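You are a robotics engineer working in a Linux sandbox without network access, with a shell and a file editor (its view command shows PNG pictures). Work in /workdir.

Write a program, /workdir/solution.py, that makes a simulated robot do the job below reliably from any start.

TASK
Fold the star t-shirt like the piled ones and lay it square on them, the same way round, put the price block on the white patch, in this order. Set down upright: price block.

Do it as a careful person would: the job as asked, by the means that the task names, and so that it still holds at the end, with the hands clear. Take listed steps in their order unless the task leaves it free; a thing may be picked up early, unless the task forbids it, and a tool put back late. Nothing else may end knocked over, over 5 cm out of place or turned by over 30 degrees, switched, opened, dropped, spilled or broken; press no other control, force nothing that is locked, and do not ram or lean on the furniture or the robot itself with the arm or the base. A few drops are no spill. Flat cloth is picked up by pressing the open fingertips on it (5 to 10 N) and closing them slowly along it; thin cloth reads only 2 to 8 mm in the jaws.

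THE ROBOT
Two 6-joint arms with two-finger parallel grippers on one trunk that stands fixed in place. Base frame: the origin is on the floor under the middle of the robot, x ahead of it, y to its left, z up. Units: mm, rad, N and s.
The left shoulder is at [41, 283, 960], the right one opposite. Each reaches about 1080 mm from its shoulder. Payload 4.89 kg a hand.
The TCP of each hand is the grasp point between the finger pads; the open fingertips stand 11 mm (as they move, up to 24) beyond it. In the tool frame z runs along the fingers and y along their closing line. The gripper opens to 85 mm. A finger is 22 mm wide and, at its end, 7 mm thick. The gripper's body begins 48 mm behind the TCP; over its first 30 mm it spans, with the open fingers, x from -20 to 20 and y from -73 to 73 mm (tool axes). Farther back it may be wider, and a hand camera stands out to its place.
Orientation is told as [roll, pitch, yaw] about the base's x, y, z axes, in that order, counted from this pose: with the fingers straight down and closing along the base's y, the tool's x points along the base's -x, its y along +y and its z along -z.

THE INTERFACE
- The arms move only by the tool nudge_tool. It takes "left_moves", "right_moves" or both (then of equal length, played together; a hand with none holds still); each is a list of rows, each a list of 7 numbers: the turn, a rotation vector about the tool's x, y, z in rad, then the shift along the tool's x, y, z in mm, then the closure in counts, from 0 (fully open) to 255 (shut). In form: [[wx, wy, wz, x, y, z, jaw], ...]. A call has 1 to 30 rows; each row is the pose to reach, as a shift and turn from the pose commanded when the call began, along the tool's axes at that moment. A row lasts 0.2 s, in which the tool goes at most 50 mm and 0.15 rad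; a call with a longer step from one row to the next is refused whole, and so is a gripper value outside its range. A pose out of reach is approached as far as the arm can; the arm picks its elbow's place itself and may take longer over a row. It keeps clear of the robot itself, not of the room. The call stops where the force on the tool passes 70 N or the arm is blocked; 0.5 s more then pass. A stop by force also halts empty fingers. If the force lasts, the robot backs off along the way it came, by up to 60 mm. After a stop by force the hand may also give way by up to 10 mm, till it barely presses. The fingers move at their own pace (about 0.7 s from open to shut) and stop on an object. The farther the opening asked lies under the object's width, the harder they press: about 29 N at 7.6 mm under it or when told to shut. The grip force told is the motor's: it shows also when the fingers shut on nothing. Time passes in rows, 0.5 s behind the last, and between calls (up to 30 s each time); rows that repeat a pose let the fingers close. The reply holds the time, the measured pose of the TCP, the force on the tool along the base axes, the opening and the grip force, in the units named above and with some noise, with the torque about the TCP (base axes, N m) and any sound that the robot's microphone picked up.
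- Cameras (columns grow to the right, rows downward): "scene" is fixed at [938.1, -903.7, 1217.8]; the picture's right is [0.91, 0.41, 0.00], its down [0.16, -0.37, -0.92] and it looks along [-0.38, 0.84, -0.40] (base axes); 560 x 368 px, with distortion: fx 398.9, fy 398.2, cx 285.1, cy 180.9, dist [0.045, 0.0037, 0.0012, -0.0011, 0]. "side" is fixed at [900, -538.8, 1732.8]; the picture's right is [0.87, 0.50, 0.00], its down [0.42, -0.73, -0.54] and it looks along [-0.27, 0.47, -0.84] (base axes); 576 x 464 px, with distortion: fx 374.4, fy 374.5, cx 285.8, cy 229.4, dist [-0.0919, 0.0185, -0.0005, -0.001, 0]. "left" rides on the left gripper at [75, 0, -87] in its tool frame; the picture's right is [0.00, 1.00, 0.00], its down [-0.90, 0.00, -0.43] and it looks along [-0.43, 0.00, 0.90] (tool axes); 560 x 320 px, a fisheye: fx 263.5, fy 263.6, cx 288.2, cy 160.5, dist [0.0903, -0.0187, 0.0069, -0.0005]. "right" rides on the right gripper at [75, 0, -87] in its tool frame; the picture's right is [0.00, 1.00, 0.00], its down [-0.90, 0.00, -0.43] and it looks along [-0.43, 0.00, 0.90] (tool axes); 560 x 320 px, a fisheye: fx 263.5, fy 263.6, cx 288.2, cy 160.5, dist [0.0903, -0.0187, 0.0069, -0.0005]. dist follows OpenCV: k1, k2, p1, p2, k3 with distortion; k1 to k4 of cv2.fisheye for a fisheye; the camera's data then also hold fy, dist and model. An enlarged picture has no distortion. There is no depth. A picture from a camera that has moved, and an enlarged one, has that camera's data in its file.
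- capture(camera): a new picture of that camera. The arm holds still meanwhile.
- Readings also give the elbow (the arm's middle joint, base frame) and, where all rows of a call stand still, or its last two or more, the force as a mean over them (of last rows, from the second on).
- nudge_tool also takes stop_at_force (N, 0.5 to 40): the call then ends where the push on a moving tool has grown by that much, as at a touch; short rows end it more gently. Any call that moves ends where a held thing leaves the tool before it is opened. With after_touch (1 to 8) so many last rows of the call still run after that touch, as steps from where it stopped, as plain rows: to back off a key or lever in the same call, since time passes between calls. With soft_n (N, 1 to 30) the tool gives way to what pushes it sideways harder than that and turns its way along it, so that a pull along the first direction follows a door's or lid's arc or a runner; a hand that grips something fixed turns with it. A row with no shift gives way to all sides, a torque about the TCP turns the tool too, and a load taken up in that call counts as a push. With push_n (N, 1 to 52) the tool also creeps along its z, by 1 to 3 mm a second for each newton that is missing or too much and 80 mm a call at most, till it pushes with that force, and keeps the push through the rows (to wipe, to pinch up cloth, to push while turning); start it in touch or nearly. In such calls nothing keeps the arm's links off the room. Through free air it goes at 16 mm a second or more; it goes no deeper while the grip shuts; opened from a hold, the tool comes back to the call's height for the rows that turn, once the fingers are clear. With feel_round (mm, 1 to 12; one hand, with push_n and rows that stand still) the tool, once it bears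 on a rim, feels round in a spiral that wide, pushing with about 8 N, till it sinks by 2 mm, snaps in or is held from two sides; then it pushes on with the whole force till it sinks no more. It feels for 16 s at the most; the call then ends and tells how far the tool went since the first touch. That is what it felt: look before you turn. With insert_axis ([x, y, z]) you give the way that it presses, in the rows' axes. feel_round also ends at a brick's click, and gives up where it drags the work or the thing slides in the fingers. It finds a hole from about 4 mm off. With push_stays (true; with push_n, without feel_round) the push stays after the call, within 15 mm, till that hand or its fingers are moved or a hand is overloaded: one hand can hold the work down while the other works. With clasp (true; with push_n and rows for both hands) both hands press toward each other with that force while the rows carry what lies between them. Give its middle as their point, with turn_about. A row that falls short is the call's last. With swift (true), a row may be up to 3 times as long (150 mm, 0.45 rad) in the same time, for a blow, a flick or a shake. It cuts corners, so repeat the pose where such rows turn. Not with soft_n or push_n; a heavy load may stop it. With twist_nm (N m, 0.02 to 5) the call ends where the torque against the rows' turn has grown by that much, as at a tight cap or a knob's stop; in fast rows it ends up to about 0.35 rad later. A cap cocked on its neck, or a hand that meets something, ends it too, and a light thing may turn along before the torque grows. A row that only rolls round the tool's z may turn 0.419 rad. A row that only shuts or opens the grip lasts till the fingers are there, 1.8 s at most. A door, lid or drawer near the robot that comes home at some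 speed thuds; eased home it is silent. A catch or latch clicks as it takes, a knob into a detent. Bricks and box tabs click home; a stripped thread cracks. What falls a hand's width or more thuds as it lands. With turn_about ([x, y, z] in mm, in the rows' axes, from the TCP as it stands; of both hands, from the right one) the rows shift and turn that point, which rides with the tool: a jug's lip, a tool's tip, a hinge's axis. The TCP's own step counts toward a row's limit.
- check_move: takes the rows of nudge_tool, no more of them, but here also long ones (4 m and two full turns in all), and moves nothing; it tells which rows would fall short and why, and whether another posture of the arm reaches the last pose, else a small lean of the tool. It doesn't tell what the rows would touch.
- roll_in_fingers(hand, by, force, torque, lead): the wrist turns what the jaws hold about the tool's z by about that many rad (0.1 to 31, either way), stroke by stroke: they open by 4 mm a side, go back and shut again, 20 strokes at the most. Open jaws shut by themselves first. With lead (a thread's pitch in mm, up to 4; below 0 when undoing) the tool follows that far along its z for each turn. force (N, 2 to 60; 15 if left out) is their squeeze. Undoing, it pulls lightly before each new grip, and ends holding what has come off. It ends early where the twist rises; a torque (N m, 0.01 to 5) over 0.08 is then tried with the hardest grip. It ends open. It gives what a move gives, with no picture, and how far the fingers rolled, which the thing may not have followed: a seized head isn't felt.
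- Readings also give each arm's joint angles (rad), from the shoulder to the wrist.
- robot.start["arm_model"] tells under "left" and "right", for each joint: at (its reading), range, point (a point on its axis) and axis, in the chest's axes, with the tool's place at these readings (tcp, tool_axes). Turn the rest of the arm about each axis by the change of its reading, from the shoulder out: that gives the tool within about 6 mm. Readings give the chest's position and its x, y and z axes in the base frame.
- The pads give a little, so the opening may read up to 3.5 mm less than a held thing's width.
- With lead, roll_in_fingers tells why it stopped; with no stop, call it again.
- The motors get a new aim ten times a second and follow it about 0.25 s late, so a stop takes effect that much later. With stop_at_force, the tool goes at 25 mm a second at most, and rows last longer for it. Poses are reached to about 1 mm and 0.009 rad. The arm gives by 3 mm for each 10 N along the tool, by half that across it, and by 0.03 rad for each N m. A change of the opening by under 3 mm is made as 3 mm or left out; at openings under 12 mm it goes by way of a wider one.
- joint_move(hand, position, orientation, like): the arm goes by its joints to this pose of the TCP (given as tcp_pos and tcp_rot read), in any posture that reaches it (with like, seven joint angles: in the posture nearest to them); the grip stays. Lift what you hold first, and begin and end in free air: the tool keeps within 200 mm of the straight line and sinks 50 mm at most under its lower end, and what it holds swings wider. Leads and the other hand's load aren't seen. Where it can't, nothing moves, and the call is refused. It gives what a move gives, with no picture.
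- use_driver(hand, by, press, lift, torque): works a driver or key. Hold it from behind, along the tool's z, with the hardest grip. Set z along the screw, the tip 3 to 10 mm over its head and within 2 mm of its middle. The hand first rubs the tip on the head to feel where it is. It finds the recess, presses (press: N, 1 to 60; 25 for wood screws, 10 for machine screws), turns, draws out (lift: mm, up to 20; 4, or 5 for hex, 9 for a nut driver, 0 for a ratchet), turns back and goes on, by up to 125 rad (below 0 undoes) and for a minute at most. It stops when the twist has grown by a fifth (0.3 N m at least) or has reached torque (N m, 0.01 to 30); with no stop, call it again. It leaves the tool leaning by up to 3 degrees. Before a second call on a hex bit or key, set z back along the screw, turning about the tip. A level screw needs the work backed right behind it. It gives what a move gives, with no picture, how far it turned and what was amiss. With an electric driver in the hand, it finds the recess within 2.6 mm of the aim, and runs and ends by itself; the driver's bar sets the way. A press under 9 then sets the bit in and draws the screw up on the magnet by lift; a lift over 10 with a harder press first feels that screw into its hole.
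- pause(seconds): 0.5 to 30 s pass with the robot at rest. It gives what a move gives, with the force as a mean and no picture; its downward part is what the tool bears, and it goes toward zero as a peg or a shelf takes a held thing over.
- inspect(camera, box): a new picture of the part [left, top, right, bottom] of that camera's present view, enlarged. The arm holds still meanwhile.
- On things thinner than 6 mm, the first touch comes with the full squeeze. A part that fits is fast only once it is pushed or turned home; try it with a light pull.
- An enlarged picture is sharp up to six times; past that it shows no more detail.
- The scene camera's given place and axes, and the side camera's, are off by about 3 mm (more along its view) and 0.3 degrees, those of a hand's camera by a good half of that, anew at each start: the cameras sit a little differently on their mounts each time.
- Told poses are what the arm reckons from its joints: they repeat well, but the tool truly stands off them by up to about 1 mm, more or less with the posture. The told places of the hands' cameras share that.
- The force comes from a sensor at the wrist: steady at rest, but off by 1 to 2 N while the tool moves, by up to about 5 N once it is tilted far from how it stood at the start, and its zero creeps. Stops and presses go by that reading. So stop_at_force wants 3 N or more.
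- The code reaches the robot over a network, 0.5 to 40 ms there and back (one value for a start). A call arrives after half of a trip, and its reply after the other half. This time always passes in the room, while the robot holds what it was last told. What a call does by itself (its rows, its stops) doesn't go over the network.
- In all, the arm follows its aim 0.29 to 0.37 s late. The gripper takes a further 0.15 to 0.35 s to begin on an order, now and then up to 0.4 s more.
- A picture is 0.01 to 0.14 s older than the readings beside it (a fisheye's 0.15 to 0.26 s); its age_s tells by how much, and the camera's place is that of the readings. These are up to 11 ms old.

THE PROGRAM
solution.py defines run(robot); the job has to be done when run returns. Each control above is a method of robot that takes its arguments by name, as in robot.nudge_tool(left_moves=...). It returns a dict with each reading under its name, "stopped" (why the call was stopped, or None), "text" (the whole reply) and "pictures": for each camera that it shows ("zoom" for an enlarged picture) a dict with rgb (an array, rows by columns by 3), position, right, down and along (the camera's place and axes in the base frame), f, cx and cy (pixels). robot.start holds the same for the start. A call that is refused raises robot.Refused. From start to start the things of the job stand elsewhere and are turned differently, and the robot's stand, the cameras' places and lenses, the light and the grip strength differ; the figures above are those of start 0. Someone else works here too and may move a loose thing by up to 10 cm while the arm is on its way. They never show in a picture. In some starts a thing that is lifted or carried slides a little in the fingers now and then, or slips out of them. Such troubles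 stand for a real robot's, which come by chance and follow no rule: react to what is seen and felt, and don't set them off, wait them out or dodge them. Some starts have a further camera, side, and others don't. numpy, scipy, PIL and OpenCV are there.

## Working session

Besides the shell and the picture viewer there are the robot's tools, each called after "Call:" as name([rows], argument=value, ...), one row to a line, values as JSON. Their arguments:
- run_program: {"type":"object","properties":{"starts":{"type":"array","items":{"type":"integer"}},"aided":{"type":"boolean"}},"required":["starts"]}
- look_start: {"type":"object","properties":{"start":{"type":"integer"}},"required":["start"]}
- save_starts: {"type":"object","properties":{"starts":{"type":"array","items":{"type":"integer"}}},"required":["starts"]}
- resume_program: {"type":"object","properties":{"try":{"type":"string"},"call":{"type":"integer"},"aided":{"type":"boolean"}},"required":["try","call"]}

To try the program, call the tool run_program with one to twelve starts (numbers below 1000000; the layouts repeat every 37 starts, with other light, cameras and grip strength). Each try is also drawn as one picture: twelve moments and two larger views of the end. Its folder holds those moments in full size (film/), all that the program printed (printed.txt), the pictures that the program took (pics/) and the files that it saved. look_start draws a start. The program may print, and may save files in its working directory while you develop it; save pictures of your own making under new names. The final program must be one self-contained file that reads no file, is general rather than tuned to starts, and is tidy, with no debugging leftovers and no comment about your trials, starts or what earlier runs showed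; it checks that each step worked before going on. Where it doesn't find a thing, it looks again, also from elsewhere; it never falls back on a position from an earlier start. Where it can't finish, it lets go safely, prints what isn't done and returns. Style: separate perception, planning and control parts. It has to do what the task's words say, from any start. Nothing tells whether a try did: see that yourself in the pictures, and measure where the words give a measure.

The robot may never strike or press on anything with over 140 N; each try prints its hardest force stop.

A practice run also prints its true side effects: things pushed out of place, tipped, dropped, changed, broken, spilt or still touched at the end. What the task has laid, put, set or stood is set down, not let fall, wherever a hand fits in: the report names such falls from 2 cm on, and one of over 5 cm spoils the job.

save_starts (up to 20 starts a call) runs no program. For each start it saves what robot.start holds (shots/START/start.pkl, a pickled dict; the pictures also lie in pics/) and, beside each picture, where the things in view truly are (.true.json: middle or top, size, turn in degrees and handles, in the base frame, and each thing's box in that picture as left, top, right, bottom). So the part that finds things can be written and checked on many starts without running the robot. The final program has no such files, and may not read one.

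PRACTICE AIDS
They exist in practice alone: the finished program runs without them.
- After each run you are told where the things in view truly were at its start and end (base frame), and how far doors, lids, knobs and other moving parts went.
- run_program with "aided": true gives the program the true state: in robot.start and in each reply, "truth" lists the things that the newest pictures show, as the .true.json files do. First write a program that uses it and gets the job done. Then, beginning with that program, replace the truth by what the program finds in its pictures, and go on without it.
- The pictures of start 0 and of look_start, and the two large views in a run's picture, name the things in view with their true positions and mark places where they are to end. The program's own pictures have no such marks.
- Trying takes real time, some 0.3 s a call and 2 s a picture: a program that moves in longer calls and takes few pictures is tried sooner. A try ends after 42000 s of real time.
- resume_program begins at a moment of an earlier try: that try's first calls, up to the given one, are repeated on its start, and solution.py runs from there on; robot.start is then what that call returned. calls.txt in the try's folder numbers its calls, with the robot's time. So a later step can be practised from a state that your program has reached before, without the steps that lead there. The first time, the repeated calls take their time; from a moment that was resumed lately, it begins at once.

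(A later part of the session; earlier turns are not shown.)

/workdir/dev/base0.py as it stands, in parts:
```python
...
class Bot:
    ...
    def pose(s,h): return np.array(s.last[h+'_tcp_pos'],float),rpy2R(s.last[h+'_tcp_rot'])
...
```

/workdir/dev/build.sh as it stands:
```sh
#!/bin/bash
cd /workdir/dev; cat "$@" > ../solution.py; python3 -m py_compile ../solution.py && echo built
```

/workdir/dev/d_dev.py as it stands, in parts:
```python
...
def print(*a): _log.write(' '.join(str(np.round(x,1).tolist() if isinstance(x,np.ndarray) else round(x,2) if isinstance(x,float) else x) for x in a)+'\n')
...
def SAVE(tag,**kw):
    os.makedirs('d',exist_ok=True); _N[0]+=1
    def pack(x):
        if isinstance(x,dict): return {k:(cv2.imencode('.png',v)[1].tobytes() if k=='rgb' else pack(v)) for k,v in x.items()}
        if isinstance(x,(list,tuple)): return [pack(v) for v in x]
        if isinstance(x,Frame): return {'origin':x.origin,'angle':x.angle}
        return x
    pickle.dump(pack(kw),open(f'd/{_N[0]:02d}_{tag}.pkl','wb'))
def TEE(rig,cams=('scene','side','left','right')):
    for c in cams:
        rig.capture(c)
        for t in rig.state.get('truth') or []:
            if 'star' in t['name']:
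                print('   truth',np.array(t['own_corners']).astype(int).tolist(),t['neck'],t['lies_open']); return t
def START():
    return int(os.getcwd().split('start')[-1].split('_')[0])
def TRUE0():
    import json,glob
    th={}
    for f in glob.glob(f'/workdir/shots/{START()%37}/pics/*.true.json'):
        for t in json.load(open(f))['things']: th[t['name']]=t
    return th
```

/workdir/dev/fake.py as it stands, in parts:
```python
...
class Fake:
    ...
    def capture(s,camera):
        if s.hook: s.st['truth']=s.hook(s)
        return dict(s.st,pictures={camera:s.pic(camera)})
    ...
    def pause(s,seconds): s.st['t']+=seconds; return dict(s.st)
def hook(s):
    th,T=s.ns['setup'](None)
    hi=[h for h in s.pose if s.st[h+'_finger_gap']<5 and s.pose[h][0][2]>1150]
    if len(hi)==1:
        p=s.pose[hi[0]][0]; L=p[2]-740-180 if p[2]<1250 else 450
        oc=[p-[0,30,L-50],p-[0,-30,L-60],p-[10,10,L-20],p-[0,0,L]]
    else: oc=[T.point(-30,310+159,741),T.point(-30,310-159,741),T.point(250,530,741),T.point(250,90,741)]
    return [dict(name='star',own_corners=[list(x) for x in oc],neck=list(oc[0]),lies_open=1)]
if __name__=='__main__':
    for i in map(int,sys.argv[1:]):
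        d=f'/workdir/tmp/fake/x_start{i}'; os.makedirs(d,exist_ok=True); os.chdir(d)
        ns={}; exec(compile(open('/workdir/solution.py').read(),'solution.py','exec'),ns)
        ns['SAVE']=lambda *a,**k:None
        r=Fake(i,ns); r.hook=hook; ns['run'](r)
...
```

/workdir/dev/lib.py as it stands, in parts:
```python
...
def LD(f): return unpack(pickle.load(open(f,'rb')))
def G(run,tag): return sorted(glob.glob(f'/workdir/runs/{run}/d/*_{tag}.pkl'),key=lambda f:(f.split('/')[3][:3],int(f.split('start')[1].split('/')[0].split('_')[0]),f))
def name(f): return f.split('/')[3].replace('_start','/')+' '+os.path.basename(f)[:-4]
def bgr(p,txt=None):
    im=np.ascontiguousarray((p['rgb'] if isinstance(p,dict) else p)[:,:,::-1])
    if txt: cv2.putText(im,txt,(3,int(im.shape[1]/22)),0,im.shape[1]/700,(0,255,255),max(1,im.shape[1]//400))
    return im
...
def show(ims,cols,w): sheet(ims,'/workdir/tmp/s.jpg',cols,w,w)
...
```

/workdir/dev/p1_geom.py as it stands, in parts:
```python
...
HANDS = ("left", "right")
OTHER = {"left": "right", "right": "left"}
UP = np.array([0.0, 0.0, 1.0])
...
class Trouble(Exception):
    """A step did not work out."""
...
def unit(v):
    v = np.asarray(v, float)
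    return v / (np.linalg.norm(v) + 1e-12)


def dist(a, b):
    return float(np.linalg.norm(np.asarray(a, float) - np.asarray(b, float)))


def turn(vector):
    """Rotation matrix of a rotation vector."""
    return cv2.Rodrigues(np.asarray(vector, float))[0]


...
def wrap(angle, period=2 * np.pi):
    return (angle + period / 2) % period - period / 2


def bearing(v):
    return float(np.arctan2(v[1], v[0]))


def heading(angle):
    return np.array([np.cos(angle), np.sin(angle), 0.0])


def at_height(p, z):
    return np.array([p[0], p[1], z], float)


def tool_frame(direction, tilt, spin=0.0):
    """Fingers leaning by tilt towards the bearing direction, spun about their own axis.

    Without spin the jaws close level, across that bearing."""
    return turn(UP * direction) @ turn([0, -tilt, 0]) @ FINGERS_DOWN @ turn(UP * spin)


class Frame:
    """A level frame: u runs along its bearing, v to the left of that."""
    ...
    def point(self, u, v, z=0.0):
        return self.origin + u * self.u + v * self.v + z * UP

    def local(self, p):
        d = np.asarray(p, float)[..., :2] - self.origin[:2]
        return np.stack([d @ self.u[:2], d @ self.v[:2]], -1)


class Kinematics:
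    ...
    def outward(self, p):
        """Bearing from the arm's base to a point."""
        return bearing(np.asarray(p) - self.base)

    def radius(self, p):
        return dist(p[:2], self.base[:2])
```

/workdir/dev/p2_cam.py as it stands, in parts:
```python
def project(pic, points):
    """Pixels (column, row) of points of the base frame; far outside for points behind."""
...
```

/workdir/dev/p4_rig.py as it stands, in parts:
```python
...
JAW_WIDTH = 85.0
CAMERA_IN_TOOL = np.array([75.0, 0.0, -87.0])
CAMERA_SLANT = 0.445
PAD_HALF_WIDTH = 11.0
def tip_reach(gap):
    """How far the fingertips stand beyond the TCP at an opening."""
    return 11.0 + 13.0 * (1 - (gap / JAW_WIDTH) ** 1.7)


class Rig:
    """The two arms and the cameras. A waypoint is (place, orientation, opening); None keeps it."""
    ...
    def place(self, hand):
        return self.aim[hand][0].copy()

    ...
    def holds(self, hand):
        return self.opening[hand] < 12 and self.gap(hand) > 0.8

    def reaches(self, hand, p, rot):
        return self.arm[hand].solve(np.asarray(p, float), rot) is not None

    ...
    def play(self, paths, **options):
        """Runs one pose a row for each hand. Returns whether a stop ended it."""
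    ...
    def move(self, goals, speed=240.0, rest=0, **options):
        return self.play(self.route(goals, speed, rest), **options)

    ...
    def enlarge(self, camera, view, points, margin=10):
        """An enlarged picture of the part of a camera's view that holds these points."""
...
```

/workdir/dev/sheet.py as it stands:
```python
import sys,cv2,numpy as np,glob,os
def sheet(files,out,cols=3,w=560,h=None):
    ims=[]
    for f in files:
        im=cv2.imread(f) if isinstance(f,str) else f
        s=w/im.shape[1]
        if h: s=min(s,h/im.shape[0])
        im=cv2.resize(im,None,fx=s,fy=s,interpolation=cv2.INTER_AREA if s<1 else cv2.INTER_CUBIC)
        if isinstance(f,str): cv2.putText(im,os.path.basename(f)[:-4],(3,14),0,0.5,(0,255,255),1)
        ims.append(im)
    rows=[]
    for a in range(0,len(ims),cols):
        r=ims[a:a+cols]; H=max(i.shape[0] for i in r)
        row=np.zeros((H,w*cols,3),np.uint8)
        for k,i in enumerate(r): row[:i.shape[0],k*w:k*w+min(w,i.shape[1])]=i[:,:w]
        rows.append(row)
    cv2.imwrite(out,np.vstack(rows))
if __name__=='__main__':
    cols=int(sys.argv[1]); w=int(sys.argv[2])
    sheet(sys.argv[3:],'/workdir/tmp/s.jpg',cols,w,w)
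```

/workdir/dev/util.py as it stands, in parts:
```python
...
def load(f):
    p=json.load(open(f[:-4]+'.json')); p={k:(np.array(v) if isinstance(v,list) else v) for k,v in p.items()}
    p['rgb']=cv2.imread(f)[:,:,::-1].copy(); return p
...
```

View /workdir/tmp/s.jpg

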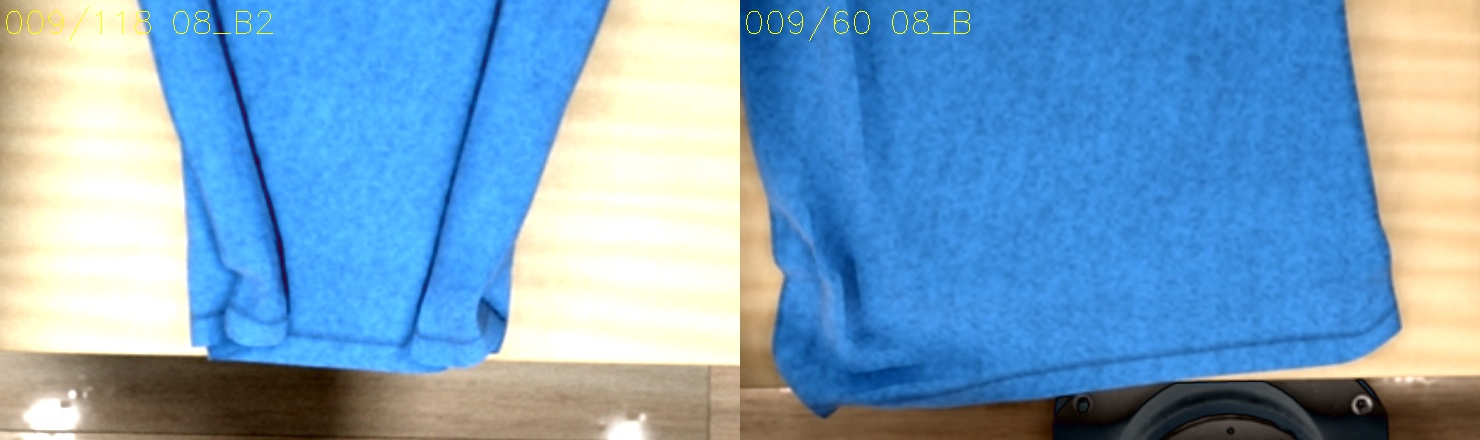

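```bash
cd /workdir; cat > dev/a2.py <<'EOF'


Z=740.0
SIDE={'left':1,'right':-1}
def lean(rig,h,tip,R0,gap=None,least=0.0):
    """waypoint with the fingertips at tip; leans outward as far as the reach needs"""
    tip=np.array(tip,float); d=heading(rig.arm[h].outward(tip)); g=rig.opening[h] if gap is None else gap
    for t in np.arange(least,1.45,0.05):
        R=turn(np.cross(d,UP)*t)@R0; p=tip-R[:,2]*tip_reach(g)
        if rig.reaches(h,p+6*d,R): return (p,R,gap)
    raise Trouble(f'unreachable {h} {tip.round()}')
def can(rig,h,tip,R0):
    try: lean(rig,h,tip,R0,0); return True
    except Trouble: return False
def tip(rig,h): return rig.place(h)+rig.aim[h][1][:,2]*tip_reach(rig.opening[h])
def look_pose(rig,h,target,rng,elev=1.45,direction=None):
    d=rig.arm[h].outward(target) if direction is None else direction
    for e in np.arange(elev,0.3,-0.08) if elev>0.3 else [elev]:
        R=tool_frame(d,np.pi/2-e-CAMERA_SLANT)
        cam=target-rng*(heading(d)*np.cos(e)-UP*np.sin(e))
        p=cam-R@CAMERA_IN_TOOL
        if rig.reaches(h,p,R): return (p,R,JAW_WIDTH)
    raise Trouble('no view')
def view_pose(rig,h,pts,d):
    pts=np.array(pts); c=pts.mean(0)
    for e in np.arange(1.5,0.5,-0.08):
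        for rng in np.arange(300,700,20):
            cam=c-rng*(heading(d)*np.cos(e)-UP*np.sin(e)); r=pts-cam
            a=np.arctan2(r@heading(d),-r[:,2])
            if np.ptp(a)<0.68: break
        R=tool_frame(d,a.max()-0.10-CAMERA_SLANT); p=cam-R@CAMERA_IN_TOOL
        if rig.reaches(h,p+8*UP,R): return (p,R,JAW_WIDTH)
    raise Trouble('no view')
def top_view(rig,h,T,ur,vr,tag,others={},z=Z):
    pts=[T.point(a,b,z) for a in ur for b in vr]
    rig.move({h:[view_pose(rig,h,pts,T.angle)],**others},rest=1)
    pic=rig.capture(h); t=[x for x in rig.state['truth'] if 'star' in x['name']]
    zm=rig.enlarge(h,pic,pts,25)
    t=t[0] if t else TEE(rig)
    print(tag,np.round(T.local(np.array(t['own_corners']+[t['neck']]))).astype(int).tolist(),np.array(t['own_corners'])[:,2]-Z,t['lies_open'],'top',t['top_z']-Z)
    SAVE(tag,pics=[pic,zm],truth=t,T=T); return t
def snap(rig,tag,pts):
    v=rig.capture('scene'); SAVE(tag,pics=[v,rig.enlarge('scene',v,pts)])
def grip_frame(rig,h,q,out,T,near=None):
    """level closing line along out, tilted about it as the reach needs"""
    near=rig.arm[h].outward(q) if near is None else near
    d=near+wrap(bearing(out)+np.pi/2-near,np.pi)
    for t in np.arange(0,0.95,0.05):
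        R=tool_frame(d,t)
        if all(rig.reaches(h,at_height(q,Z+z)-R[:,2]*22+6*heading(d),R) for z in(0,60)): return R,d,t
    raise Trouble('no pinch frame')
def pinch(rig,spots,z=Z+2,push=7):
    """spots: hand -> (anchor, out, span, R)"""
    def tcp(s,gap,lift=0):
        q,out,g,R=s
        return at_height(q+out*gap/2,z+lift)-R[:,2]*tip_reach(gap)+UP*PAD_HALF_WIDTH*abs(R[2,0])*0.8
    rig.move({h:[(tcp(s,s[2],70),s[3],s[2])] for h,s in spots.items()})
    rig.move({h:[(tcp(s,s[2],12),),(tcp(s,s[2],0),)] for h,s in spots.items()})
    fr=[1,1,0.8,0.6,0.42,0,0,0,0]
    rig.play({h:[(rig.place(h)+tcp(s,s[2]*f)-tcp(s,s[2]),s[3],s[2]*f) for f in fr] for h,s in spots.items()},push_n=push)
    for h in spots:
        if not rig.holds(h): print('EMPTY',h)
    return all(rig.holds(h) for h in spots)
def hang_spot(rig,T):
    p=T.point(110,300)
    while rig.arm['right'].radius(p)>950: p=p+10*unit(T.point(0,-150)-p)
    return p
VIEW={'left':(-0.5,0.45),'right':(0.5,-0.45)}
def regrasp(rig,hold,spot,length):
    free=OTHER[hold]; top=rig.place(hold); low=at_height(spot,top[2]-length)
    d=rig.arm[free].outward(spot); pics=[]; ts=[]
    for a in VIEW[free]:
        rig.move({free:[look_pose(rig,free,low+UP*40,300,0.0,d+a)]})
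        pics.append(rig.capture(free)); ts.append(TEE(rig,(free,'scene','side')))
    t=ts[-1]; oc=np.array(t['own_corners']); i=int(oc[:,2].argmin()); g=oc[i]+14*UP; print('target',i,dist(top,oc[i]))
    R=tool_frame(d,1.3); SAVE('hang',pics=pics,truth=ts,top=top,free=free,target=i)
    rig.move({free:[(g-R[:,2]*120,R,70),(g-R[:,2]*4,R),(g-R[:,2]*5,R,0)]},rest=4)
    if not rig.holds(free): raise Trouble('missed')
    return i
def line(rig,T,u,v,z,w,least=0.0):
    return {h:lean(rig,h,T.point(u,v+s*w/2,z),tool_frame(T.angle,0),least=least) for h,s in SIDE.items()}
def way(*ls): return {h:[l[h] for l in ls] for h in HANDS}
def umax(rig,T,v,w,z,u=420):
    while not all(can(rig,h,T.point(u,v+s*w/2,z),tool_frame(T.angle,0)) for h,s in SIDE.items()): u-=10
    return u
def run(robot):
    try: work(Rig(robot))
    except Exception: print(traceback.format_exc()[-700:])
def setup(rig):
    th=TRUE0(); pa=th['white patch']; return th,Frame(pa['top'],np.radians(pa['yaw']+90))
def release(rig,hs,gap=30,up=90,shift={}):
    rig.move({h:[(rig.place(h)+UP*0.5,None,gap),(rig.place(h),),(rig.place(h)+UP*0.5,),(rig.place(h)+shift.get(h,0),),
                 lean(rig,h,tip(rig,h)+UP*up+shift.get(h,0)-heading(rig.arm[h].outward(rig.place(h)))*20,tool_frame(bearing(np.cross(rig.aim[h][1][:,1],UP)),0),gap)] for h in hs})
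def park(rig,T,h):
    return [lean(rig,h,T.point(-60,-20 if h=='right' else 640,Z+230),tool_frame(T.angle,0),85)]
def edge_u(rig,T,V):
    import json
    return json.load(open('/workdir/dev/edges.json'))[str(START()%37)]
def to_A(rig,th,T):
    tub=th['white tub']; c=np.array(tub['centre']); a=T.angle+wrap(np.radians(tub['yaw']+90)-T.angle,np.pi); U=Frame(c,a)
    heap=U.local(th['blue star t-shirt']['centre'])
    g=U.point(0,-133,Z+72); U2=Frame(T.point(max(130,min(200,T.local(c)[0])),765),T.angle); g2=U2.point(0,-133,Z+72)
    tl=grip_frame(rig,'left',g,U.v,T)[2]+0.1; R=tool_frame(a,tl); R2=tool_frame(T.angle,tl)
    spot=hang_spot(rig,T); D=tool_frame(T.angle,0)
    rig.move({'left':[(g+UP*110,R,30),(g,R),(g-UP,R,0)],'right':[lean(rig,'right',[480,-250,1080],D,85,0.9)]},rest=3)
    rig.move({'left':[(g+UP*2,),(g2+UP*2,R2),(g2,),(g2-UP,None,30),(g2,),(g2+UP*110,)]},speed=200)
    p=U2.point(*heap); R=grip_frame(rig,'left',p,T.v,T)[0]
    rig.move({'left':[(at_height(p,Z+165),R,52),(at_height(p,Z+58),),(at_height(p,Z+57),None,0)]},rest=4)
    def rad(h,p): return tool_frame(rig.arm[h].outward(p),0)
    rig.move({'left':[lean(rig,'left',at_height(p,Z+340),rad('left',p),least=0.5),lean(rig,'left',at_height(spot,Z+455),rad('left',spot),least=0.9)]})
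    regrasp(rig,'left',spot,280)
    L=dist(rig.place('left'),rig.place('right'))*0.8; u,v=T.local(spot)
    rig.move(way(line(rig,T,u,v,Z+420,L,0.9)))
    rig.move({'left':[(rig.place('left')+UP,None,85)]},rest=2)
    rig.move({'left':[(rig.place('left')-heading(rig.arm['left'].outward(spot))*220+T.v*40,)],'right':[lean(rig,'right',at_height(spot,Z+580),rad('right',spot),least=1.2)]})
    regrasp(rig,'right',spot,450)
    W=440; V=365; um=min(umax(rig,T,V,W,Z+290),300); print('umax',um)
    rig.move(way(line(rig,T,u,V-20,Z+370,W-40,0.8),line(rig,T,um,V,Z+330,W,0.8)),rest=1); TEE(rig)
    rig.move(way(line(rig,T,um,V,Z+285,W,0.8),line(rig,T,um-240,V,Z+70,W,0.4),line(rig,T,um-325,V,Z+25,W,0.2)),speed=200)
    release(rig,['left'],45)
    t=top_view(rig,'left',T,(-40,320),(150,600),'diag')
    oc=np.array(t['own_corners']); out=unit(at_height(oc[2]-(oc[3]+np.array(t['neck']))/2*0.999,0)); out=unit(at_height(oc[2]-oc[3],0)); q=oc[2]-out*36
    if not pinch(rig,{'left':(q,out,38,grip_frame(rig,'left',q,out,T)[0])}): raise Trouble('sleeve')
    W=VAR['W']; V=325; ue=min(umax(rig,T,V,W,Z+20),EDGE+292); print('ue',ue)
    rig.move(way({'left':lean(rig,'left',tip(rig,'left')+UP*120-T.u*30,D,least=0.2),'right':lean(rig,'right',tip(rig,'right')+UP*120+T.u*40,D,least=0.2)},
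                 line(rig,T,80,V,Z+340,W,0.5),line(rig,T,EDGE-10,V,Z+320,W,0.5)),rest=1); TEE(rig)
    cb=VAR['back']
    rig.move(way(line(rig,T,EDGE-10,V,Z+250,W,0.4),line(rig,T,EDGE+80,V,Z+140,W,0.5),line(rig,T,ue-70+cb,V,Z+115,W,0.6)),speed=200); TEE(rig)
    rig.move(way(line(rig,T,ue-70,V,Z+30,W,0.55),line(rig,T,ue,V,Z+18,W,0.55)),speed=150); TEE(rig)
    release(rig,HANDS,40,shift={h:T.v*s*25 for h,s in SIDE.items()})
    return V
def axis(t,T):
    oc=np.array(t['own_corners']); m=oc[:2].mean(0); e=unit(at_height(oc[0]-oc[1],0)); e*=np.sign(e@T.v)
    n=np.array(t['neck']); S=Frame(m,bearing(n-m) if dist(n,m)>370 else bearing(np.cross(e,UP)))
    hem=oc[:2][np.argsort(-S.local(oc[:2])[:,1])]; sl=oc[2:][np.argsort(-S.local(oc[2:])[:,1])]
    return S,dict(zip(HANDS,hem)),dict(zip(HANDS,sl))
def fold_over(rig,h,q,target,d,spin,end=10,rise=0.75,t0=0.0):
    way_=[]; rho=dist(q[:2],target[:2])/2
    for s in np.arange(1,8)/7:
        p=at_height(q+(target-q)*(1-np.cos(s*np.pi))/2,Z+3+end*s+rise*rho*np.sin(s*np.pi))
        way_.append(lean(rig,h,p,tool_frame(d+spin*s,0)))
    rig.move({h:way_},speed=200)
def work(rig):
    th,T=setup(rig); global VAR,EDGE
    k=START()//37
    VAR=dict(back=45*(k%2),W=392,span=(26,36)[k//2%2],spin=k//4%2,cross=k%3); print(VAR)
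    EDGE=edge_u(rig,T,320)
    V=to_A(rig,th,T)
    box=((-80,320),(V-230,V+230))
    t=top_view(rig,'left',T,*box,'A',others={'right':park(rig,T,'right')})
    S,hem,sl=axis(t,T); g=VAR['span']; XF=92
    def mirror(q,s):
        a,b=S.local(q); return S.point(a,2*s*XF-b)
    sp={}
    for h,s in SIDE.items():
        out=unit(s*S.v-S.u); q=hem[h]-out*(g-2); R,d,_=grip_frame(rig,h,q,out,T,near=T.angle); sp[h]=(q,out,g,R); sp[h+'d']=d
    pinch(rig,{h:sp[h] for h in HANDS})
    for h in('right','left'):
        s=SIDE[h]; fold_over(rig,h,sp[h][0],mirror(sp[h][0],s),sp[h+'d'],-s*np.pi/2*VAR['spin']); release(rig,[h],24)
        if h=='right': rig.move({h:park(rig,T,h)})
    t=top_view(rig,'left',T,*box,'hem'); _,_,sl=axis(t,T)
    for h,s in SIDE.items():
        out=s*S.v; q=sl[h]-out*(g-2); R,d,_=grip_frame(rig,h,q,out,T); sp[h]=(q,out,g,R); sp[h+'d']=d
    pinch(rig,{h:sp[h] for h in HANDS})
    for h in('right','left'):
        s=SIDE[h]; tg=mirror(sp[h][0],s)
        while not can(rig,h,at_height(tg,Z+13),tool_frame(T.angle,0)): tg=tg-5*heading(rig.arm[h].outward(tg)); print('short')
        fold_over(rig,h,sp[h][0],tg,sp[h+'d'],0,end=16); release(rig,[h],24)
        if h=='right': rig.move({h:park(rig,T,h)})
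    t=top_view(rig,'left',T,(-80,370),(V-130,V+130),'strip')
    for h,s in SIDE.items():
        out=[unit(s*S.v-S.u),-S.u,s*S.v][VAR['cross']]; q=[S.point(24,s*(XF-24)),S.point(32,s*(XF-16)),S.point(14,s*(XF-26))][VAR['cross']]
        R,d,_=grip_frame(rig,h,q,out,T,near=T.angle-s*0.7); sp[h]=(q,out,34,R); sp[h+'d']=d
    pinch(rig,{h:sp[h] for h in HANDS},z=Z+4)
    a0,w=S.local(sp['left'][0]); FL=174; F=Frame(T.point(EDGE-26,V),T.angle); rho=FL-a0
    def row(u,z): return {h:lean(rig,h,F.point(u,s*w,Z+z),tool_frame(sp[h+'d']+F.angle-S.angle,0)) for h,s in SIDE.items()}
    first={h:lean(rig,h,at_height(sp[h][0],Z+25),tool_frame(sp[h+'d'],0)) for h in HANDS}
    rig.move(way(first,row(-rho+8,25)),speed=150); TEE(rig)
    rig.move(way(*[row(-np.cos(x)*(rho-6),25+0.8*rho*np.sin(x)) for x in np.arange(1,9)/8*np.pi]),speed=200)
    release(rig,HANDS,24)
    t=top_view(rig,'left',T,(EDGE-60,EDGE+230),(V-130,V+130),'packet',others={'right':park(rig,T,'right')})
    cs=T.local(np.array(t['corners'])); u0=cs[:,0].min(); vc=(cs[:,1].min()+cs[:,1].max())/2; print('packet',cs,'over',EDGE-u0)
    q=T.point(min(u0+22,EDGE-1),vc,Z+8); depth=T.local(q)[0]-u0; h='right'
    R=tool_frame(T.angle,0.75,np.pi/2); z=R[:,2]
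    rig.move({'left':park(rig,T,'left'),h:[(q-z*(tip_reach(50)+60),R,50)]})
    rig.move({h:[(q-z*tip_reach(50),R,50),(q-z*tip_reach(30),R,30),(q-z*24,R,0)]},rest=4,speed=150)
    pts=[T.point(a,b,Z+c) for a in(-60,300) for b in(-120,420) for c in(0,300)]
    up=T.point(60,vc,Z+300); R0=tool_frame(T.angle,0,np.pi/2)
    rig.move({h:[lean(rig,h,q+UP*100+T.u*30,R0,least=0.4),lean(rig,h,up,R0),lean(rig,h,T.point(40,200,Z+310),R0)]},speed=200,rest=1); snap(rig,'lifted',pts)
    p,R,_=lean(rig,h,T.point(40,200,Z+310),R0)
    rig.play({h:[(p,R@turn(UP*-np.pi*k/14),0) for k in range(1,15)]}); R0=tool_frame(T.angle,0,-np.pi/2)
    pile=max((x for x in TRUEALL() if x['name'].startswith('folded')),key=lambda x:x['centre'][2]); P=Frame(pile['centre'],np.radians(pile['yaw']+90)); top=790
    R0=tool_frame(P.angle,0,-np.pi/2); n=-114+depth; Lh=229-depth
    rig.move({h:[lean(rig,h,P.point(n+Lh+10,0,top+Lh+35),R0)]},speed=150,rest=2); snap(rig,'over',pts); TEE(rig)
    rig.move({h:[lean(rig,h,P.point(n+Lh+10,0,top+Lh+5),R0),lean(rig,h,P.point(n+40,0,top+35),R0,least=0.8),lean(rig,h,P.point(n,0,top+10),R0,least=1.0)]},speed=150)
    z=rig.aim[h][1][:,2]; p=rig.place(h)
    rig.move({h:[(p+UP*0.5,None,20),(p,),(p+UP*0.5,),(p-P.u*45,),(p-P.u*60+UP*120,)]},speed=120)
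    t=top_view(rig,h,P,(-140,140),(-120,120),'piled',z=top); print('piled',P.local(np.array(t['corners'])))
    snap(rig,'end',[P.point(a,b,Z+c) for a in(-130,130) for b in(-110,110) for c in(0,80)])
EOF
cat >> dev/d_dev.py <<'EOF'
def TRUEALL():
    import json,glob
    return [t for f in glob.glob(f'/workdir/shots/{START()%37}/pics/*.true.json') for t in json.load(open(f))['things']]
EOF
cat > tmp/v.py <<'EOF'
import sys; sys.path.insert(0,'/workdir/dev')
from lib import *
ims=[]
for f in G('009*','survey')[:6]:
    d=LD(f); ims+= [bgr(d['pics'][0],name(f)),bgr(d['pics'][2],name(f))]
show(ims,4,390)
EOF
python3 tmp/v.py
```

```text
(no output)
```

View /workdir/tmp/s.jpg

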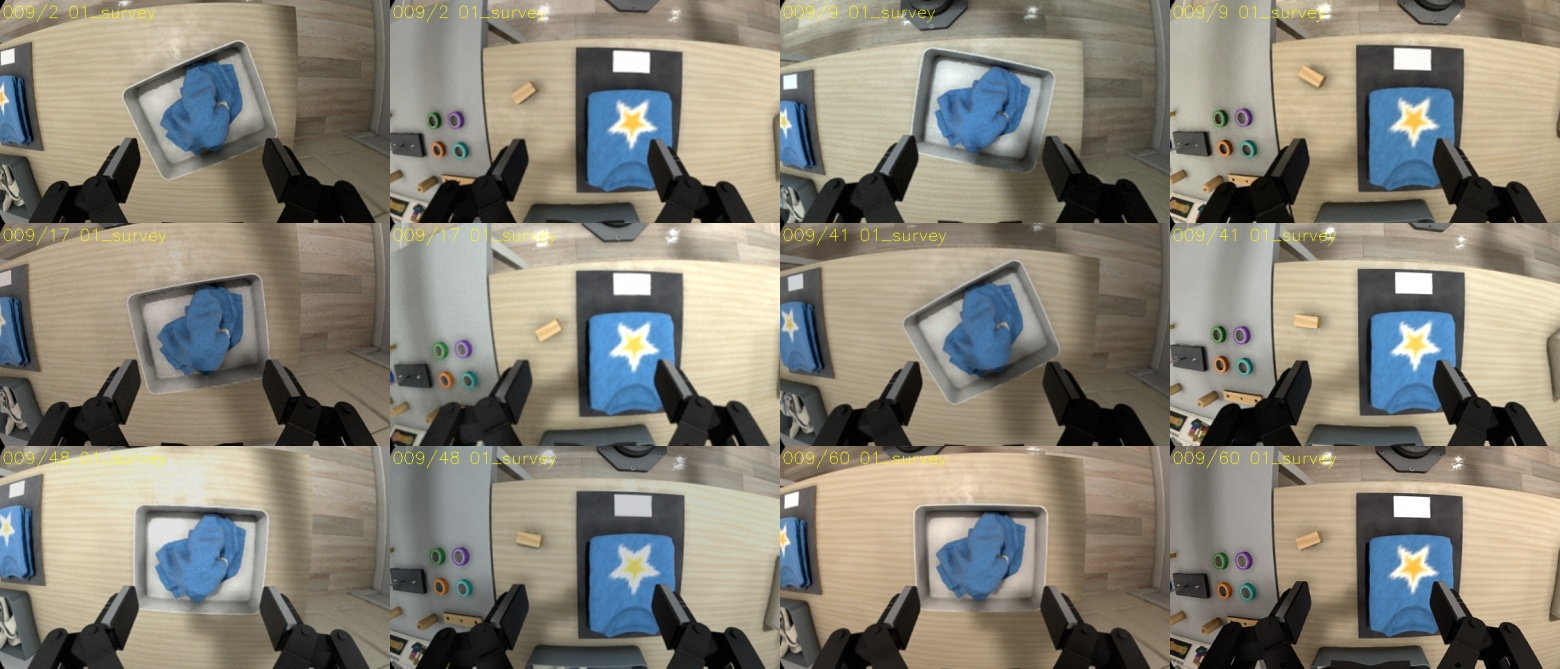

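```bash
cd /workdir; cat > tmp/v.py <<'EOF'
import sys; sys.path.insert(0,'/workdir/dev')
from lib import *
def edge(pic,T,vr):
    us=np.arange(-130,10,1.0); vs=np.arange(*vr,4.0)
    U,V=np.meshgrid(us,vs,indexing='ij'); q=project(pic,T.origin+U[...,None]*T.u+V[...,None]*T.v+UP*740).astype(np.float32)
    im=cv2.remap(pic['rgb'],q[...,0],q[...,1],cv2.INTER_LINEAR,borderMode=cv2.BORDER_REPLICATE).astype(np.float32)
    g=np.log(im+10); g=cv2.GaussianBlur(g,(1,0),sigmaX=0.01,sigmaY=1.5) if 0 else ndimage.gaussian_filter1d(g,1.5,axis=0,order=1)
    g=np.minimum(np.linalg.norm(g,axis=2),0.04)
    best=[]
    for sl in np.arange(-0.12,0.121,0.004):
        off=np.round(sl*(vs-vs.mean())).astype(int); r=np.arange(35,len(us)-35)
        sc=g[r[:,None]+off,np.arange(len(vs))].mean(1); k=sc.argmax(); best.append((sc[k],us[r[k]],sl))
    s,u,sl=max(best); return s,u+sl*(320-vs.mean()),sl
E={};ims=[]
for f in G('009*','A'):
    d=LD(f); s,u,sl=edge(d['pics'][0],d['T'],(140,560)); st=int(name(f).split()[0][4:])
    sv=LD(f.replace('05_A','01_survey')); s2,u2,sl2=edge(sv['pics'][2],d['T'],(-300,250))
    print(st,st%37,round(s,3),round(u,1),round(np.degrees(sl),1),'|',round(s2,3),round(u2,1),round(np.degrees(sl2),1),'u at 0',round(u-320*sl,1),'yaw',round(np.degrees(d['T'].angle-sl),1)); E[st%37]=float(u)
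json.dump(E,open('/workdir/dev/edges.json','w'))
EOF
python3 tmp/v.py
```

```text
2 2 0.04 -68.1 -1.8 | 0.04 -60.1 -1.8 u at 0 -57.9 yaw -0.2
9 9 0.04 -75.3 -1.4 | 0.04 -72.5 -2.1 u at 0 -67.6 yaw -0.6
17 17 0.039 -87.0 -4.1 | 0.038 -78.9 -4.1 u at 0 -63.9 yaw 0.1
41 4 0.039 -44.3 0.7 | 0.04 -42.7 1.4 u at 0 -48.2 yaw 0.3
48 11 0.039 -58.0 0.0 | 0.04 -62.0 0.0 u at 0 -58.0 yaw -0.0
60 23 0.039 -61.4 -1.1 | 0.04 -63.5 -0.9 u at 0 -55.0 yaw 0.1
79 5 0.039 -64.0 -2.1 | 0.04 -64.1 -1.8 u at 0 -52.5 yaw 0.1
87 13 0.039 -64.9 -0.2 | 0.04 -61.6 0.2 u at 0 -63.6 yaw 0.2
99 25 0.039 -69.7 -2.8 | 0.04 -68.0 -3.0 u at 0 -54.3 yaw -0.2
118 7 0.04 -52.6 1.1 | 0.04 -47.7 1.4 u at 0 -59.0 yaw -0.1
127 16 0.039 -28.6 5.3 | 0.04 -23.4 5.7 u at 0 -58.0 yaw -0.3
137 26 0.039 -53.3 0.7 | 0.04 -47.7 1.4 u at 0 -57.2 yaw 0.3
```

```bash
cd /workdir; sed -i 's/g=np.minimum(np.linalg.norm(g,axis=2),0.04)/g=np.sqrt(np.linalg.norm(g,axis=2))/; s/d=LD(f); s,u,sl=edge/d=LD(f); d["T"]=Frame(d["T"].origin,0); s,u,sl=edge/; s/E\[st%37\]=float(u)/E[st%37]=float(u2-320*sl2)/' tmp/v.py; python3 tmp/v.py; cat dev/edges.json
sed -i "s/return th,Frame(pa\['top'\],np.radians(pa\['yaw'\]+90))/return th,Frame(pa['top'],0)/" dev/a2.py
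python3 - <<'EOF'
import re
s=open('/workdir/dev/fake.py').read()
a=s.index('def hook'); b=s.index("if __name__")
s=s[:a]+'''def hook(s):
    th,T=s.ns['setup'](None); E=s.ns['EDGE']; s.n=getattr(s,'n',0)
    held=[h for h in s.pose if s.st[h+'_finger_gap']<5]
    hi=[h for h in held if s.pose[h][0][2]>1150]
    neck=T.point(E+400,325,741); cs=[T.point(a,325+b,750).tolist() for a in(E-26,E+200) for b in(-95,95)]
    if len(hi)==1:
        p=s.pose[hi[0]][0]; L=p[2]-740-180 if p[2]<1250 else 450
        oc=[p-[0,30,L-50],p-[0,-30,L-60],p-[10,10,L-20],p-[0,0,L]]
    elif held==['right']: p=s.pose['right'][0]; oc=[p,p,at_h(p+[269,340,0]),at_h(p)]
    else: oc=[T.point(E,325+159,741),T.point(E,325-159,741),T.point(E+295,547,741),T.point(E+295,103,741)]
    return [dict(name='star',own_corners=[list(x) for x in oc],neck=list(neck),lies_open=1,top_z=750.,corners=cs)]
def at_h(p): return np.array([p[0],p[1],741])
'''+s[b:]
open('/workdir/dev/fake.py','w').write(s)
EOF
dev/build.sh p1_geom.py p2_cam.py p4_rig.py d_dev.py a2.py; python3 dev/fake.py 2 9 17 4 11 23 5 13 25 7 16 26; grep -c short tmp/fake/*/log.txt | tr '\n' ' '
```

```text
2 2 0.394 -56.0 0.0 | 0.321 -52.4 -0.2 u at 0 -56.0 yaw -0.0
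9 9 0.36 -64.1 0.2 | 0.307 -63.0 0.0 u at 0 -65.4 yaw -0.2
17 17 0.393 -65.0 0.0 | 0.28 -10.5 3.9 u at 0 -65.0 yaw -0.0
41 4 0.303 -50.8 -0.5 | 0.331 -51.0 0.0 u at 0 -48.2 yaw 0.5
48 11 0.352 -60.1 0.2 | 0.31 -63.0 0.0 u at 0 -61.4 yaw -0.2
60 23 0.388 -58.0 0.0 | 0.367 -60.0 0.0 u at 0 -58.0 yaw -0.0
79 5 0.305 -53.0 0.0 | 0.311 -19.5 2.1 u at 0 -53.0 yaw -0.0
87 13 0.354 -66.0 0.0 | 0.308 -63.0 0.0 u at 0 -66.0 yaw -0.0
99 25 0.304 -53.1 0.2 | 0.338 -52.0 0.0 u at 0 -54.4 yaw -0.2
118 7 0.4 -59.1 0.2 | 0.338 -55.6 0.2 u at 0 -60.4 yaw -0.2
127 16 0.39 -55.0 0.0 | 0.339 -54.6 0.2 u at 0 -55.0 yaw -0.0
137 26 0.288 -60.0 0.0 | 0.394 -54.6 0.2 u at 0 -60.0 yaw -0.0
{"2": -51.104, "9": -63.0, "17": -32.232, "4": -51.0, "11": -63.0, "23": -60.0, "5": -31.063999999999997, "13": -63.0, "25": -52.0, "7": -56.895999999999994, "16": -55.895999999999994, "26": -55.895999999999994}built
2 t 135.0 bad 0 [] 
9 t 135.4 bad 0 [] 
17 t 136.2 bad 0 [] 
4 t 135.2 bad 0 [] 
11 t 136.8 bad 0 [] 
23 t 136.4 bad 0 [] 
5 t 134.8 bad 0 [] 
13 t 134.8 bad 0 [] 
25 t 135.4 bad 0 [] 
7 t 135.4 bad 0 [] 
16 t 135.8 bad 0 [] 
26 t 135.4 bad 0 [] 
tmp/fake/x_start105/log.txt:0 tmp/fake/x_start11/log.txt:0 tmp/fake/x_start118/log.txt:0 tmp/fake/x_start127/log.txt:0 tmp/fake/x_start13/log.txt:0 tmp/fake/x_start137/log.txt:0 tmp/fake/x_start144/log.txt:0 tmp/fake/x_start16/log.txt:0 tmp/fake/x_start17/log.txt:0 tmp/fake/x_start2/log.txt:0 tmp/fake/x_start23/log.txt:0 tmp/fake/x_start25/log.txt:0 tmp/fake/x_start26/log.txt:0 tmp/fake/x_start28/log.txt:0 tmp/fake/x_start36/log.txt:0 tmp/fake/x_start4/log.txt:0 tmp/fake/x_start41/log.txt:0 tmp/fake/x_start48/log.txt:0 tmp/fake/x_start5/log.txt:0 tmp/fake/x_start60/log.txt:0 tmp/fake/x_start67/log.txt:0 tmp/fake/x_start7/log.txt:0 tmp/fake/x_start79/log.txt:0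 tmp/fake/x_start87/log.txt:0 tmp/fake/x_start9/log.txt:0 tmp/fake/x_start99/log.txt:0 
```

```bash
cd /workdir; echo '{"2":-56,"9":-64,"17":-65,"4":-51,"11":-60,"23":-58,"5":-53,"13":-66,"25":-53,"7":-59,"16":-55,"26":-58}' > dev/edges.json
```

```text
(no output)
```

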